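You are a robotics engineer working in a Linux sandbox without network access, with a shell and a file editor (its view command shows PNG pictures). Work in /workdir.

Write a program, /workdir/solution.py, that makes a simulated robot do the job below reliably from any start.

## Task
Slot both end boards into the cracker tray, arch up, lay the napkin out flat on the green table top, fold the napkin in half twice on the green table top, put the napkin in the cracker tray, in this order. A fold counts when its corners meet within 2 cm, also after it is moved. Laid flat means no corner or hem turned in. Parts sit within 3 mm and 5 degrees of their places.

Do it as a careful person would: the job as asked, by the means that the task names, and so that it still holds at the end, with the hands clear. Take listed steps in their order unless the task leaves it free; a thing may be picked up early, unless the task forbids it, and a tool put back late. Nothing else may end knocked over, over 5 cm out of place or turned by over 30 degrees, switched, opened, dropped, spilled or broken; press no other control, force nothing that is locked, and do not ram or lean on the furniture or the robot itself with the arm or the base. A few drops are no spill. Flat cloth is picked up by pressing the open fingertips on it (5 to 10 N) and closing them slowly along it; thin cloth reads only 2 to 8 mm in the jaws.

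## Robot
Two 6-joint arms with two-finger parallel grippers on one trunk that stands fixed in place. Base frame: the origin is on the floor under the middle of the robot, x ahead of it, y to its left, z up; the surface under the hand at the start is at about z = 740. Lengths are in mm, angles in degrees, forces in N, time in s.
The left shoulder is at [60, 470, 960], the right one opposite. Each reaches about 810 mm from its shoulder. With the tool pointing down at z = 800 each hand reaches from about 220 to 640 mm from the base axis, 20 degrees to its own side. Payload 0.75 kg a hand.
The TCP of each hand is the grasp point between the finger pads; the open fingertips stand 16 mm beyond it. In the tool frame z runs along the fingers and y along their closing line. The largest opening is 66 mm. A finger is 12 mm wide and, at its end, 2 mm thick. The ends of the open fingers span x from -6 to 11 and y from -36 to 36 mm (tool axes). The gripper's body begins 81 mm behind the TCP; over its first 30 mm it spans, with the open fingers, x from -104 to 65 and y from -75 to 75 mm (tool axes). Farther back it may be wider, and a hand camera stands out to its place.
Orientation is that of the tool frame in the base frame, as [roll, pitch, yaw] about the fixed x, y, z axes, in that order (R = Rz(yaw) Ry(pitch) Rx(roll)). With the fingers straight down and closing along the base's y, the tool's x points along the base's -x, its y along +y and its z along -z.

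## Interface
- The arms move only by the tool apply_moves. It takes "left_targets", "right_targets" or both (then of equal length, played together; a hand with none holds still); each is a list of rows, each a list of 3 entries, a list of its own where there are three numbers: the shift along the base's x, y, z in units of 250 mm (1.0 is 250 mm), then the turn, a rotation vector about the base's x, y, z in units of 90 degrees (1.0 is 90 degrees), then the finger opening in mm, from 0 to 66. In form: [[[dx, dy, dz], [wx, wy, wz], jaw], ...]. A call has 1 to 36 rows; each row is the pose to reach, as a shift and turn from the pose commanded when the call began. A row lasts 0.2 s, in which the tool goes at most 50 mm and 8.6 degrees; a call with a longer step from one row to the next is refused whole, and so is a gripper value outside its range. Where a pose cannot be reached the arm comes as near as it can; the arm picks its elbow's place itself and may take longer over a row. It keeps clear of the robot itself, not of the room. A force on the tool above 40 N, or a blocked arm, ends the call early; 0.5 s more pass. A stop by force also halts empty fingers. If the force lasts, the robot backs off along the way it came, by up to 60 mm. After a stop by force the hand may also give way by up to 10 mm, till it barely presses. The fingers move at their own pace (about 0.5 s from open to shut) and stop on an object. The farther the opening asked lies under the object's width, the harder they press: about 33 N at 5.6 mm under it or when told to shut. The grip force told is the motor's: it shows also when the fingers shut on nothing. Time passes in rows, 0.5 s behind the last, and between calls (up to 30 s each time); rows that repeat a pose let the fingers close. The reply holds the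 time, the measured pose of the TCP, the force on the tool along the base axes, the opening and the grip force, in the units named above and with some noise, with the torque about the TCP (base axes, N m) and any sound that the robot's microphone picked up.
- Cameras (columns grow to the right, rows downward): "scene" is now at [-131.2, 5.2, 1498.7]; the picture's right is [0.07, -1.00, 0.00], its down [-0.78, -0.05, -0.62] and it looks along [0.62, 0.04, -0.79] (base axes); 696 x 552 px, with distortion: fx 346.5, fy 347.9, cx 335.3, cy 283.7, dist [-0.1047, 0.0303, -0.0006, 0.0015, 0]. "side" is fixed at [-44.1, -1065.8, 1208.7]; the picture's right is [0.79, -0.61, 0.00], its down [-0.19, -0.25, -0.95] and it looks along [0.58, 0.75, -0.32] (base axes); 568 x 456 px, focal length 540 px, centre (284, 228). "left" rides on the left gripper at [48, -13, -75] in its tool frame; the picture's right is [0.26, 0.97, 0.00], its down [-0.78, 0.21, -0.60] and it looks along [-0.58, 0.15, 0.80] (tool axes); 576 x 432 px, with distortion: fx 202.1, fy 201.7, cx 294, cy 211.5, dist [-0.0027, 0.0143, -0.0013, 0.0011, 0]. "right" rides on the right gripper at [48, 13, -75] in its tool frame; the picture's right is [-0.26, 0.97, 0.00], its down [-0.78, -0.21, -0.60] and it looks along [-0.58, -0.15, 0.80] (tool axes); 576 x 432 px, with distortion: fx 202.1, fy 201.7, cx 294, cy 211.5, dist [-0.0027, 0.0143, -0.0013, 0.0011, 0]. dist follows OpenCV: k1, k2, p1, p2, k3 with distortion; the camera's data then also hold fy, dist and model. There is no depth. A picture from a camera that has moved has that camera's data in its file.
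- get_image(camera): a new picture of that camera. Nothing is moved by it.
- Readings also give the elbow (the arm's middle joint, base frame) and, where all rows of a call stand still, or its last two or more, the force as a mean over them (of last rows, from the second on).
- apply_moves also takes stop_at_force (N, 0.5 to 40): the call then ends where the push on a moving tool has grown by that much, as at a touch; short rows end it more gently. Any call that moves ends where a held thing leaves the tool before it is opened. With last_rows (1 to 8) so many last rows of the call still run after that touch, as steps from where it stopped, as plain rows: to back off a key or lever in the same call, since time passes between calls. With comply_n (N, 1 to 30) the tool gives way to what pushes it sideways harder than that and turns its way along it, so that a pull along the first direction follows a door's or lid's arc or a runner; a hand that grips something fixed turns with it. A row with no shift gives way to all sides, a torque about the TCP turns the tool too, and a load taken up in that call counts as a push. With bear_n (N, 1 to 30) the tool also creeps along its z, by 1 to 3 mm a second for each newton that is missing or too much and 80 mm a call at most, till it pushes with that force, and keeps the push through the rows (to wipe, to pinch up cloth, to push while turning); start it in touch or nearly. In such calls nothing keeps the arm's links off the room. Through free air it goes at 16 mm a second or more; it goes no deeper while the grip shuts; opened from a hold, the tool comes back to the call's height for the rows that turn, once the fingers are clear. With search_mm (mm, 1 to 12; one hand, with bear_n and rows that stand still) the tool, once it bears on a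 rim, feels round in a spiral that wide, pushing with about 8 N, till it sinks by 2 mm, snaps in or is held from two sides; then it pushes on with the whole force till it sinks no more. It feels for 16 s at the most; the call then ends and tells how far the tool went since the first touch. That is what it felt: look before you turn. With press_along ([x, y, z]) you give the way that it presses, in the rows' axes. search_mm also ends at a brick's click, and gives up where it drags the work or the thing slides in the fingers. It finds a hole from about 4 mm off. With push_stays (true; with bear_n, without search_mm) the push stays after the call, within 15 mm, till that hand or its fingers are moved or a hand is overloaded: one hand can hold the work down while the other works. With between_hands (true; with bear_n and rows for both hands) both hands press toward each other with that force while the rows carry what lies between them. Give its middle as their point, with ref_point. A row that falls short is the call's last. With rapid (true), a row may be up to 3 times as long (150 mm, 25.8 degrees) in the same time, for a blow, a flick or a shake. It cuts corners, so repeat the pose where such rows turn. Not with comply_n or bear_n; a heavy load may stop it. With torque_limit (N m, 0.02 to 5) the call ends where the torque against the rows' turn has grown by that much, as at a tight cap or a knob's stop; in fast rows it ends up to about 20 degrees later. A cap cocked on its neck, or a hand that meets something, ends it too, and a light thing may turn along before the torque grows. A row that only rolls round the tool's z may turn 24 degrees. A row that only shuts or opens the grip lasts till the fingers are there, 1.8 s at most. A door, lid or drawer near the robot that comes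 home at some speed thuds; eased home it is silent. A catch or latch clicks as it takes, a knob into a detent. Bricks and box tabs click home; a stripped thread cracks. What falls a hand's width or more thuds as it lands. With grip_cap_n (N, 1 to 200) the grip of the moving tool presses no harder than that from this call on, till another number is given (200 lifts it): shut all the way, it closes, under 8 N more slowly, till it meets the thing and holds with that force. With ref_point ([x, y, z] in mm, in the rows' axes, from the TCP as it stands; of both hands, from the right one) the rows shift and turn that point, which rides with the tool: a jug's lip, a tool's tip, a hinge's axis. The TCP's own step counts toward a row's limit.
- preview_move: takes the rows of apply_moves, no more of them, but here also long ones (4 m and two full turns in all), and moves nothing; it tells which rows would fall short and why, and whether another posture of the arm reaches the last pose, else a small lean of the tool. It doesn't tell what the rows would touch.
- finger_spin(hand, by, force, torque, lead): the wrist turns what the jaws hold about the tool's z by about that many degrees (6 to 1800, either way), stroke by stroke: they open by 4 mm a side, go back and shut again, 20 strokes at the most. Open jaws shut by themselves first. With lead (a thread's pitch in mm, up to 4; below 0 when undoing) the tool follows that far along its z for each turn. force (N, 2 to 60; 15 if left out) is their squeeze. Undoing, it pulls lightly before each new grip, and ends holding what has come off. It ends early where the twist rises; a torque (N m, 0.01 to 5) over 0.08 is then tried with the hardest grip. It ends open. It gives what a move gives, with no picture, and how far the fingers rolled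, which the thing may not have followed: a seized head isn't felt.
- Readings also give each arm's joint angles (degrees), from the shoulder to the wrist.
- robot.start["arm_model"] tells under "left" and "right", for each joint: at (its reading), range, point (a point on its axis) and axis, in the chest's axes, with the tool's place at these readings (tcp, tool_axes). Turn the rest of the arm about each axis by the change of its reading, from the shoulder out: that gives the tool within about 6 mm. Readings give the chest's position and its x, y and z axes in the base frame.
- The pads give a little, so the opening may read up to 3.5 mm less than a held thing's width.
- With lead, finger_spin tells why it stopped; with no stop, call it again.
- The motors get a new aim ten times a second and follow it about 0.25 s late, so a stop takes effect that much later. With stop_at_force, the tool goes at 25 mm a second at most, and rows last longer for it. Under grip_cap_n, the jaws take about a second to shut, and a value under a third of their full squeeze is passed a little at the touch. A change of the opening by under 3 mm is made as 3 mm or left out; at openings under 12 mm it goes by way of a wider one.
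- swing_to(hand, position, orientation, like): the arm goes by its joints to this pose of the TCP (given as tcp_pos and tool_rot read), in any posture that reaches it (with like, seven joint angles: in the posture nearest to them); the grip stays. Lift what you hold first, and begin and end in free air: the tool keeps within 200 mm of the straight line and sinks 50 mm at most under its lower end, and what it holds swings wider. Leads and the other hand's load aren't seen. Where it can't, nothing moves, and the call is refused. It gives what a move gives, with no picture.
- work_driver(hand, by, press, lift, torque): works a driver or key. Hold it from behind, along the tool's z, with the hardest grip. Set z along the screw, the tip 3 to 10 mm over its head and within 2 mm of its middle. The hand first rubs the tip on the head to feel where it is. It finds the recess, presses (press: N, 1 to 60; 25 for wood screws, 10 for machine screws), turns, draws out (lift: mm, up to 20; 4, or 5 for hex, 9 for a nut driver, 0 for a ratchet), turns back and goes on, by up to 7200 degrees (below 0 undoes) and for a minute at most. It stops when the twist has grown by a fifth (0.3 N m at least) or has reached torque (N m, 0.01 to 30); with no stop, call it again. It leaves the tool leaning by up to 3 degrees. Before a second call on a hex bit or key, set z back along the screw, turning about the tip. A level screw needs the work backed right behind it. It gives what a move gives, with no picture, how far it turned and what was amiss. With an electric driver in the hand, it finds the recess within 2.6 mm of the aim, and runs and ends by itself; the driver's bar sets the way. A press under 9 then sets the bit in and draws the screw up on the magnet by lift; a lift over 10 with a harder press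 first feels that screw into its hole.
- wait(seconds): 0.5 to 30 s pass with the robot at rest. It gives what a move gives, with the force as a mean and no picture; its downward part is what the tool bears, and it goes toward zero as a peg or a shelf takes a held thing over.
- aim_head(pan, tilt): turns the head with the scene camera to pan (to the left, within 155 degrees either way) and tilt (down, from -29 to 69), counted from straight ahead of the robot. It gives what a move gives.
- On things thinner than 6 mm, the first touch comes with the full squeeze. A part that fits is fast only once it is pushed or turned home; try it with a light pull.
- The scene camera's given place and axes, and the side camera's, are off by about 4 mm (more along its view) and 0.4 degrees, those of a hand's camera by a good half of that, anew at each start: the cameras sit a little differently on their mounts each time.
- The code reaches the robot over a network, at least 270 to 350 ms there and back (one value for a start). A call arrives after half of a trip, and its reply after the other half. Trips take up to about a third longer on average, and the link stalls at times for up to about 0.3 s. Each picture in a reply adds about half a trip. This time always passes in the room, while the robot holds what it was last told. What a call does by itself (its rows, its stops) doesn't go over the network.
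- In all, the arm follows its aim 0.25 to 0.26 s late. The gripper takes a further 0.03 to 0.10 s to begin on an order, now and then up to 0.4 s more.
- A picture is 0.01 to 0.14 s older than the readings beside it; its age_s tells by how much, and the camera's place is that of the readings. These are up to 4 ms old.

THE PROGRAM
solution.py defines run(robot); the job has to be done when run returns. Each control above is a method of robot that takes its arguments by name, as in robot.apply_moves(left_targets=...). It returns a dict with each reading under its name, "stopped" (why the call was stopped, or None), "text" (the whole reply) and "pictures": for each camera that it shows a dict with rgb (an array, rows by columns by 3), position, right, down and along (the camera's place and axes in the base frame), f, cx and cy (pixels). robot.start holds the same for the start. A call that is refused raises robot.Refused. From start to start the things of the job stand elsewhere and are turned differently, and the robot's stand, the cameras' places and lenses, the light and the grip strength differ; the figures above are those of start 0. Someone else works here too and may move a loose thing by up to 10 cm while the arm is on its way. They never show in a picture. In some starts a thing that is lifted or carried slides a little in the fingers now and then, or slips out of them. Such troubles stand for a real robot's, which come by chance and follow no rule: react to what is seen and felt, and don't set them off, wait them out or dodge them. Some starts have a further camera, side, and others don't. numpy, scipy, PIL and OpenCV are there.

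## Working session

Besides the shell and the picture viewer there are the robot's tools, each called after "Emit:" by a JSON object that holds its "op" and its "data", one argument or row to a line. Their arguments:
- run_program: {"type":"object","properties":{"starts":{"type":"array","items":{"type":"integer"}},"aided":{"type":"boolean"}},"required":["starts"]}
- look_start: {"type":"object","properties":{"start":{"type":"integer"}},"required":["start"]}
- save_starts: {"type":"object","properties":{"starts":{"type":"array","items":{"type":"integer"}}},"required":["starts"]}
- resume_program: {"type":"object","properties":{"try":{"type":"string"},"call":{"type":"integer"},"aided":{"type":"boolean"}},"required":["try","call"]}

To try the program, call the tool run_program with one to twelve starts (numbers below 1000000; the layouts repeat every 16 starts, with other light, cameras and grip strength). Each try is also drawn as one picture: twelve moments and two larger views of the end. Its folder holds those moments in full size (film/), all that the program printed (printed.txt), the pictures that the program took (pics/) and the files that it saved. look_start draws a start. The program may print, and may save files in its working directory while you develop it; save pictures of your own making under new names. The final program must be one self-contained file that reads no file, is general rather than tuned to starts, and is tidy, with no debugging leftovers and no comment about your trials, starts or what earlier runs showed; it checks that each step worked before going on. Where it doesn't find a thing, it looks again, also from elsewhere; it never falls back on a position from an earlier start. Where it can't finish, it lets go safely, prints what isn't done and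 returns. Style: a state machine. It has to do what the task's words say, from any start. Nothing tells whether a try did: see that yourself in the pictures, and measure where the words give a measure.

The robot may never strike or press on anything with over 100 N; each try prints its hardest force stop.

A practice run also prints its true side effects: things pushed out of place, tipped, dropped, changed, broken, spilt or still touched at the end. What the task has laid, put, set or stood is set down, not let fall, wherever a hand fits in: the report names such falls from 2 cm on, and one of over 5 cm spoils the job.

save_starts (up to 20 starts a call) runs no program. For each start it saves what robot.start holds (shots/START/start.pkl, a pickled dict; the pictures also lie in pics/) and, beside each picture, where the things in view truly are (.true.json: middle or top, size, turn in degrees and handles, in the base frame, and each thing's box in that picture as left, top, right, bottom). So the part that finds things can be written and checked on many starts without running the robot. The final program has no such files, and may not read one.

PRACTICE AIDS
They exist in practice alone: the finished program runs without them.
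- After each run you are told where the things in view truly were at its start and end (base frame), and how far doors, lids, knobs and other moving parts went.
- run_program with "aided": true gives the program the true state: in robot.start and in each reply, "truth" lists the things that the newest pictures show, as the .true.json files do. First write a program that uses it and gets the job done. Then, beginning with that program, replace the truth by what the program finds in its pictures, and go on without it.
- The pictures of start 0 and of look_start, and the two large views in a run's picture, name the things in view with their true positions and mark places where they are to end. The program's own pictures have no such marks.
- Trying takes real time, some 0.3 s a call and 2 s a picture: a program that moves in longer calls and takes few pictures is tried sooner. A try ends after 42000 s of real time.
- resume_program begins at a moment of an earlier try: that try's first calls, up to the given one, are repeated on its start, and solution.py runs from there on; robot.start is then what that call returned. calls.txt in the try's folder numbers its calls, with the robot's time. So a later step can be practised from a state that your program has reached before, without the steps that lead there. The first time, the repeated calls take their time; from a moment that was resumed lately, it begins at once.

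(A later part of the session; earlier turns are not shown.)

```bash
cd /workdir; ls; wc -l src/*.py dev/*.py | tail -80
```

```text
build.sh
dev
pics
runs
shots
solution.py
src
src_024
src_ctx12
start0
v
    53 dev/e32.py
    55 dev/e33.py
    31 dev/e34.py
    39 dev/e35.py
    21 dev/e36.py
    15 dev/e37.py
    49 dev/e38.py
    12 dev/e4.py
    10 dev/e5.py
    10 dev/e6.py
    22 dev/e7.py
    13 dev/e8.py
    11 dev/e9.py
    49 dev/harness.py
     7 dev/hc.py
   143 dev/lab.py
    13 dev/lg.py
     9 dev/m.py
     7 dev/m2.py
    18 dev/models0.py
    31 dev/mv.py
     6 dev/p.py
    29 dev/t1.py
     8 dev/t10.py
    15 dev/t11.py
    16 dev/t12.py
    13 dev/t13.py
     9 dev/t14.py
    15 dev/t15.py
    13 dev/t16.py
    14 dev/t17.py
     8 dev/t18.py
    15 dev/t19.py
    16 dev/t2.py
    12 dev/t20.py
     9 dev/t21.py
    11 dev/t22.py
    40 dev/t23.py
     7 dev/t24.py
    10 dev/t25.py
     9 dev/t26.py
     6 dev/t27.py
     4 dev/t28.py
     9 dev/t29.py
    14 dev/t3.py
    14 dev/t30.py
     8 dev/t31.py
     8 dev/t32.py
    19 dev/t33.py
    16 dev/t34.py
    13 dev/t35.py
    16 dev/t36.py
    19 dev/t37.py
    15 dev/t38.py
     8 dev/t39.py
    21 dev/t4.py
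    15 dev/t40.py
    24 dev/t41.py
    30 dev/t42.py
    23 dev/t43.py
    16 dev/t44.py
    15 dev/t45.py
     6 dev/t46.py
    34 dev/t47.py
    18 dev/t48.py
     8 dev/t49.py
    17 dev/t5.py
    12 dev/t50.py
    30 dev/t51.py
     9 dev/t52.py
    41 dev/t6.py
    35 dev/t7.py
    44 dev/t8.py
    12 dev/t9.py
    70 dev/trace.py
     6 dev/tx.py
    20 dev/u.py
    54 dev/v.py
    15 dev/zz.py
  4594 total
```

```bash
cd /workdir; cat dev/e38.py; cat dev/lab.py
```

```text
def cs(): return ' '.join('(%d,%d,%d)'%(c[0],c[1],c[2]-740) for c in truec())
def say(tag,J,*looks):
    line='%s %s g%.1f/%.1f'%(tag,cs(),J.left.gap,J.right.gap); print(line); note(line,st(J.arms))
    for a in looks: J.rig.look(a)
def fold1(J):
    H=J.hands; c=J.cloth.corners; m=(c+np.roll(c,-1,axis=0))/2
    poses=min(filter(None,[fold_grasp(J.table,J.arms,e,(HEM_INSET,HEM_INSET)) for e in (m[[0,2]],m[[1,3]])]),key=lambda g:g[0])[1]
    lay=Lay((445,133),90,-1,225); paths=lay_paths(J.table,Pair(poses,ease=0.0),lay,lay.fold_course())
    H.take(poses); H.follow(paths,0,-4,speed=130,hold=3); H.follow(paths,-4,None,speed=110); H.rig.grip(J.arms,24); H.rise(J.arms)
    say('fold1',J,J.right); print(naps()[-48:-28]); J.view_napkin(); keepjob(J)
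def pairs():
    C=truec() if R.thing('napkin') else np.array([[293,-40,741],[293,306,741],[294,306,742],[293,-41,742.]]); o=np.argsort(C[:,1]); D1,D2=C[o[:2]].mean(0),C[o[2:]].mean(0); D1[2]=D2[2]=740; return D1,D2
def aimed(arm,point,yaw,du,dv,u,v):
    """fingers pointing du degrees toward u and dv toward v"""
    d=u*math.tan(math.radians(du))+v*math.tan(math.radians(dv)); T=tip_pose(point+UP*arm.floor,yaw,math.degrees(math.atan(np.linalg.norm(d))),bearing(d))
    if arm.slack(T)<2: note('NEAR LIMIT',arm.name,point,du,dv,arm.slack(T))
    return arm.nearest(T)
def corners(J):
    H,rig,L,Rt=J.hands,J.rig,J.left,J.right; D1,D2=pairs(); u=unit(D2-D1); v=np.cross(UP,u); at=lambda a,w,z=0:D1+a*u-w*v+UP*z
    yl,yr=bearing(-u),bearing(v); G=60
    K=touch_pose(at(12,152),yl,20,bearing(-u),46)
    W=lambda a,w,z=2:touch_pose(at(a,w,z+Rt.floor),yr,42,bearing(u),G)
    note('apart',hands_apart([K,W(-10,62)],46),J.table.admits(W(-10,62,4),G))
    H.approach({L:K},46); H.bear({L:[(L.pose,46)]*3},3); H.feel_floor([L]); say('astride',J,L)
    rig.move({L:shifted(L.pose,UP*5)},speed=40,hold=1); rig.grip([L],0); say('K shut',J,L)
    rig.travel({Rt:W(-25,45,45)},jaw=G,height=860); rig.move({Rt:[W(-14,55,12),W(-10,58,3)]},speed=70)
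    rig.move({L:[aimed(L,at(20,145,40),yl,-25,0,u,v),aimed(L,at(36,122,85),yl,-30,5,u,v)]},speed=70,hold=1); say('peeled',J,Rt,None)
    rig.move({Rt:W(32,60)},speed=40,hold=1); say('in',J,Rt)
    rig.move({Rt:W(24,24)},speed=40,hold=1); say('traced',J,Rt)
    rig.move({Rt:shifted(Rt.pose,-np.sign(Rt.pose[2,1])*Rt.pose[:3,1]*0+UP*2)},jaw=0,hold=3); say('D shut',J,Rt)
    keepjob(J); return u,v,D1
def over(J,u,v,D1):
    H,rig,L,Rt=J.hands,J.rig,J.left,J.right; yl,yr=bearing(-u),bearing(v); at=lambda a,w,z=0:D1+a*u-w*v+UP*z
    def S(a,z,ru,rv,lu,lv,spin,ease=10,side=0): return aimed(L,at(a,152-ease+side,z),yl-spin,lu,lv,u,v),aimed(Rt,at(a,24+side,z),yr,ru,rv,u,v)
    def go(*ss,**k):
        for l,r in ss:
            if not hands_apart([l,r],2): note('CLOSE',tip_of(l),tip_of(r))
        reply=rig.move({L:[s[0] for s in ss],Rt:[s[1] for s in ss]},**k)
    go(S(20,90,35,-8,-25,8,0),S(-80,165,25,-18,-32,0,0),speed=100,hold=1); say('dragged',J,None)
    go(S(-55,160,15,-22,-28,5,45,16),S(-30,150,10,-24,-22,8,90,18),speed=80,hold=2); say('upright',J,None,Rt,L)
    end=(pairs()[1]-D1)@u; side=-(pairs()[1]-D1)@v
    go(S(end-125,112,5,-22,-15,10,135,14,side),S(end-65,55,0,-18,-10,10,170,8,side),speed=80,hold=1); say('short',J,None,Rt,L)
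    end=(pairs()[1]-D1)@u; side=-(pairs()[1]-D1)@v
    l,r=S(end-24,8,0,-12,-8,10,180,2,side); go((shifted(l,u*12),r),speed=60,hold=1); say('down',J,Rt,L)
    rig.grip([L,Rt],{L:20,Rt:34}[Rt]); say('open',J,Rt)
    rig.move({L:[shifted(L.pose,-v*16+UP*5),shifted(L.pose,-v*16+UP*70)],Rt:[shifted(Rt.pose,u*32+UP*2),shifted(Rt.pose,u*32+UP*70)]},speed=70); say('off',J,Rt,L)
    J.view_napkin(); print(six(),naps()[-48:]); keepjob(J)
def experiment(R):
    J=Job(R); restorejob(J,'/workdir/runs/026_start0/state_59.pkl'); J.view_napkin(); fold1(J); over(J,*corners(J))
def ticket(name):
    k=0
    while True:
        try: os.mkdir('/tmp/tick_%s_%d'%(name,k)); return k
        except FileExistsError: k+=1
def truec(): return np.array(R.thing('napkin')[0]['own_corners'],float) if R.thing('napkin') else np.array([[460,271,741],[553,-64,741],[555,-66,746],[466,269,741.]])
def hems():
    C=truec(); return [round(math.dist(C[k][:2],C[(k+1)%4][:2])) for k in range(4)]
def trial(J,arm,point,along,gap,force,closing,dip=0,lift=55,back=True):
    H=J.hands; T=min(J.table.stances(arm,point,along),key=lambda o:o[0])[1]
    h0=hems(); H.approach({arm:T},gap)
    H.bear({arm:[(arm.pose,gap)]*3},force)
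    s=np.sign(T[:3,1]@heading(along))
    L=H.righted(arm,-1.3*tilt_of(arm.pose)-dip*s)
    rows=[(L,gap)]*3+[(L,g) for g in (np.linspace(gap,0,closing+1)[1:])]
    H.bear({arm:rows},force); g1=arm.gap; h1=hems(); H.feel_floor([arm])
    P=arm.pose
    J.rig.move({arm:[shifted(P,UP*lift)]},speed=80,hold=1); g2=arm.gap
    line='gap %d F %d rows %d dip %d: hems %s -> %s -> %s gap %.1f/%.1f'%(gap,force,closing,dip,h0,h1,hems(),g1,g2)
    note('TRIAL',line,naps()); print(line)
    if back:
        J.rig.move({arm:[shifted(P,UP*3)]},speed=80)
        H.bear({arm:[(arm.pose,0.0)]*2+[(arm.pose,gap)]},max(force,5)); H.rise([arm]); note('undone',naps())
def six(): return np.round([math.dist(truec()[a],truec()[b]) for a,b in ((0,1),(2,3),(0,3),(1,2),(0,2),(1,3))]).astype(int).tolist()
def take2(H,poses,gap,force,closing):
    H.approach(poses,gap)
    H.bear({arm:[(arm.pose,gap)]*3 for arm in poses},force)
    H.bear({arm:[(L,gap)]*3+[(L,g) for g in np.linspace(gap,0,closing+1)[1:]] for arm in poses for L in [H.righted(arm,-1.3*tilt_of(arm.pose))]},force)
    H.feel_floor(poses); out='pinch %s %s'%(six()[:4],[a.gap for a in poses])
    H.follow({arm: [shifted(arm.pose, UP * 30 + (arm.tip - tip_of(T)) * [1, 1, 0])] for arm, T in poses.items()}, speed=80)
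    return out
def take3(H,poses,force=4,gap=66,mid=22,rise=0):
    H.approach(poses,gap)
    H.bear({arm:[(arm.pose,gap)]*3 for arm in poses},force)
    H.bear({arm:[(L,gap)]*3+[(L,mid)] for arm in poses for L in [H.righted(arm,-1.3*tilt_of(arm.pose))]},force)
    H.feel_floor(poses); out='mid %s'%(six()[:4],)
    if rise:
        H.rig.move({a:shifted(a.pose,UP*rise) for a in poses},speed=50,hold=1); H.rig.grip(poses,0)
    else: H.bear({arm:[(arm.pose,0.0)] for arm in poses},force)
    out+=' shut %s %s'%(six()[:4],[a.gap for a in poses])
    for k in range(2):
        jam=[a for a in poses if a.gap>9]
        if not jam: break
        H.rig.move({a:shifted(a.pose,UP*3) for a in jam},jaw=18,speed=50,hold=1); H.rig.grip(jam,0)
        out+=' again %s %s'%(six()[:4],[a.gap for a in poses])
    H.follow({arm: [shifted(arm.pose, UP * 30 + (arm.tip - tip_of(T)) * [1, 1, 0])] for arm, T in poses.items()}, speed=80)
    return out
def hang_stow(J,inward):
    table,arm,tray=J.table,J.right,J.tray[0].frame.world; T=arm.pose; start=tip_of(T); plans=[]; L=205; high=TABLE_Z+LOW_THINGS+L+25
    for diagonal in yaw_of(tray) + np.array([45, 135, 225, 315]):
        lay = Lay(tray[:3, 3] + heading(diagonal) * 100, diagonal - 90, 1, 235)
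        course = [place + UP * TRAY_FLOOR for place in lay.places(lay.descent(L,(14,18))+[(0,8)])]
        over = np.array([course[0][0], course[0][1], high]); top = np.array([start[0], start[1], high]) + inward * 70
        swing = wrap(diagonal + 180 - bearing(inward))
        for swing in (swing, swing - 360 * np.sign(swing))[:1 + (abs(swing) > 120)]:
            marks = [(start + UP * 30, 0), (top, 0)] + [(top + part * (over - top), part) for part in (0.33, 0.67, 1)]
            paths = table.carry({arm: T}, [{arm: (place + UP * arm.floor, tool_yaw(T) + part * swing)} for place, part in marks + [(place, 1) for place in course]], 20)
            if paths: plans.append((abs(swing) / 120 + 8 * (1 + paths[arm][-1][2, 2]), lay, paths))
    _,lay,paths=min(plans,key=lambda p:p[0]); H=J.hands
    H.follow(paths,0,2,speed=110,hold=2); print('hang',six(),naps()[:62],arm.gap); J.rig.look()
    H.follow(paths,2,-4,speed=120,hold=3); J.rig.look(); H.follow(paths,-4,None,speed=100); H.release(paths,10*lay.travel)
    J.park(*J.arms); J.rig.look(); print('tray',six(),naps()[:85])
def wedge_pose(arm,point,inward,lean,gap):
    """lower (outer) fingertip at point, fingers leaning toward inward"""
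    b=bearing(inward); c=[touch_pose(np.array([point[0],point[1],TABLE_Z]),b+s,lean,b,gap) for s in (90,-90)]
    return max(c,key=lambda T:arm.slack(T)-max(abs(arm.joints(T)[5])-100,0)/5 if arm.slack(T)>0 else -99)
def rel(): 
    C=truec(); return [(C[3]-C[0]).round().astype(int).tolist(),(C[2]-C[1]).round().astype(int).tolist(),C[0].astype(int).tolist()]
def bite2(H,poses,sweeps,gap=42,force=8,dip=4):
    first={a:shifted(T,-sweeps.get(a,np.zeros(3))*gap/2) for a,T in poses.items()}
    gaps={a:gap if a in sweeps else PINCH_GAP for a in poses}
    H.approach(first,gaps); H.bear({a:[(a.pose,gaps[a])]*3 for a in poses},force)
    rows={}
    for a in poses:
        s=sweeps.get(a,np.zeros(3)); want=dip*np.sign(a.pose[:3,1]@s)
        L=H.righted(a,(1.0 if a in sweeps else 1.3)*(want-tilt_of(a.pose)))
        rows[a]=[(L,gaps[a])]*3+[(shifted(L,s*gap/4),gaps[a]),(shifted(L,s*gap/2),0),(shifted(L,s*gap/2),0)]
    H.bear(rows,force); H.feel_floor(poses); out='shut %s %s'%(six()[:4],[a.gap for a in poses])
    for a in sweeps: H.rig.look(a)
    H.follow({arm: [shifted(arm.pose, UP * 30 + (arm.tip - tip_of(T)) * [1, 1, 0]*0)] for arm, T in poses.items()}, speed=80)
    return out
def fold2(J,gap=42,out=8,**k):
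    H=J.hands; c=J.cloth.corners; m=(c+np.roll(c,-1,axis=0))/2
    E=sorted(min((m[[0,2]],m[[1,3]]),key=lambda e:np.linalg.norm(e[0]-e[1])),key=lambda e:e@J.open_sides[0]); inward=unit(E[0]-E[1])
    def grasp(table,arms,ends,insets,skews=0):
        found=[]
        for hem,cr in (arms,arms[::-1]):
            o={hem:[(c+(math.degrees(math.acos(-T[2,2]))/12)**2,T) for c,T in table.stances(hem,E[1]+inward*(gap-out),bearing(inward)) if table.bears(hem,shifted(T,-inward*gap/2),gap)>0],
               cr:table.stances(cr,E[0]-inward*CREASE_INSET,bearing(inward)+90)}
            found.append(best_together({a:o[a] for a in arms},24))
        return min((f for f in found if f),key=lambda f:f[0],default=None)
    globals()['fold_grasp']=grasp
    poses,lay,paths=plan_fold(J.table,J.arms,c,J.open_sides[0]); note(posenote(poses))
    hem=min(poses,key=lambda a:np.linalg.norm(tip_of(poses[a])-E[1]))
    print(posenote(poses),bite2(H,poses,{hem:inward},gap,**k))
    H.follow(paths, 0, -4, speed=130, hold=3); print('air',naps()[:62],[a.gap for a in poses]); J.rig.look()
    H.follow(paths, -4, None, speed=110); H.release(paths,14*lay.travel)
    J.open_sides = [rot_z(lay.line - Pair(poses).line) @ side for side in J.open_sides] + [-lay.travel]
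    J.view_napkin(); print('end',six(),naps()[:80]); keepjob(J)
def take4(H,poses,gaps,force=4,mid=24,tip=25,always=False):
    H.approach(poses,gaps)
    H.bear({a:[(a.pose,gaps[a])]*3 for a in poses},force)
    H.bear({a:[(L,gaps[a])]*3+[(L,mid)] for a in poses for L in [H.righted(a,-1.3*tilt_of(a.pose))]},force)
    H.feel_floor(poses); out='mid %s'%(six()[:4],); level={a:a.pose for a in poses}
    if not always:
        H.bear({a:[(a.pose,0.0)] for a in poses},force); out+=' shut %s %s'%(six()[:4],[a.gap for a in poses])
    for k in range(2):
        jam=[a for a in poses if a.gap>9]
        if not jam: break
        T={a:max((shifted(tipped(level[a],s*tip*(1+.4*k)),UP*4) for s in (1,-1)),key=a.slack) for a in jam}
        H.rig.move(T,jaw=17,speed=50,hold=1); H.rig.grip(jam,0)
        out+=' tipped %s %s'%(six()[:4],[a.gap for a in poses]); H.rig.look(jam[0])
    H.follow({a:[shifted(level[a],UP*30+(tip_of(level[a])-tip_of(T))*[1,1,0])] for a,T in poses.items()},speed=80)
    return out+' up %s'%[a.gap for a in poses]
def fold2b(J,gaps,**k):
    H=J.hands; poses,lay,paths=plan_fold(J.table,J.arms,J.cloth.corners,J.open_sides[0])
    print(gaps,k,take4(H,poses,dict(zip(J.arms,gaps)),**k))
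    H.follow(paths, 0, -4, speed=130, hold=3); print('air',naps()[:62],[a.gap for a in poses]); J.rig.look()
    H.follow(paths, -4, None, speed=110); print('laid',six()); H.release(paths,14*lay.travel)
    J.open_sides = [rot_z(lay.line - Pair(poses).line) @ side for side in J.open_sides] + [-lay.travel]
    J.view_napkin(); print('end',six(),naps()[:80]); keepjob(J)
class Layers:
    """contraction of both layers either side of a hand"""
    def __init__(s,arm):
        s.arm=arm; C=truec(); o=np.argsort(np.linalg.norm(C-C[0],axis=1)); s.pr=[(0,1),(3,2)] if o[1]==3 else [(0,3),(1,2)]
        s.pr.sort(key=lambda p:C[list(p),2].sum()); p,q=s.pr[0]; s.u=unit((C[q]-C[p])*[1,1,0]); s.first=s.now()
    def now(s): C=truec(); return np.array([[(s.arm.tip-C[p])@s.u,(C[q]-s.arm.tip)@s.u] for p,q in s.pr])
    def __call__(s): return 'g%.1f '%s.arm.gap+' '.join('%d+%d'%tuple(r) for r in (s.first-s.now()).round())
def tread(H,arm,T,outward,inset,beside,gap,force,within=1.8):
    H.approach({arm:T},gap); level=TABLE_Z+arm.floor; along=np.cross(UP,outward); out=[]; goal=touch_of(T)
    for attempt in range(4):
        shot=H.rig.look(arm); here=np.r_[touch_of(arm.pose)[:2],level+1]
        hem=find_hem(shot,here,outward); ch=find_checks(shot,here-outward*12,along)
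        if hem is None or ch is None: out.append('unseen %s %s'%(hem,ch)); break
        want=(goal-here)@along; side=want+wrap(ch[0]+beside-want,CHECK_PERIOD/2)
        goal=here+side*along+(hem[0]-inset)*outward; out.append('(%.1f %.1f %d)'%(side,hem[0]-inset,ch[1]))
        if attempt and (abs(side)<within and abs(hem[0]-inset)<5 or attempt==3): break
        T=shifted(T,np.r_[goal[:2],level]-touch_of(T))
        if attempt: H.rig.move({arm:shifted(arm.pose,UP*10)},speed=50)
        H.rig.move({arm:[shifted(T,UP*h) for h in (10,3)]},speed=40,hold=1)
        H.bear({arm:[(arm.pose,gap)]*3},force); L=H.righted(arm,-1.3*tilt_of(arm.pose)); H.bear({arm:[(L,gap)]*2},force)
        H.feel_floor([arm]); level=touch_of(arm.pose)[2]
    return ' '.join(out)
```

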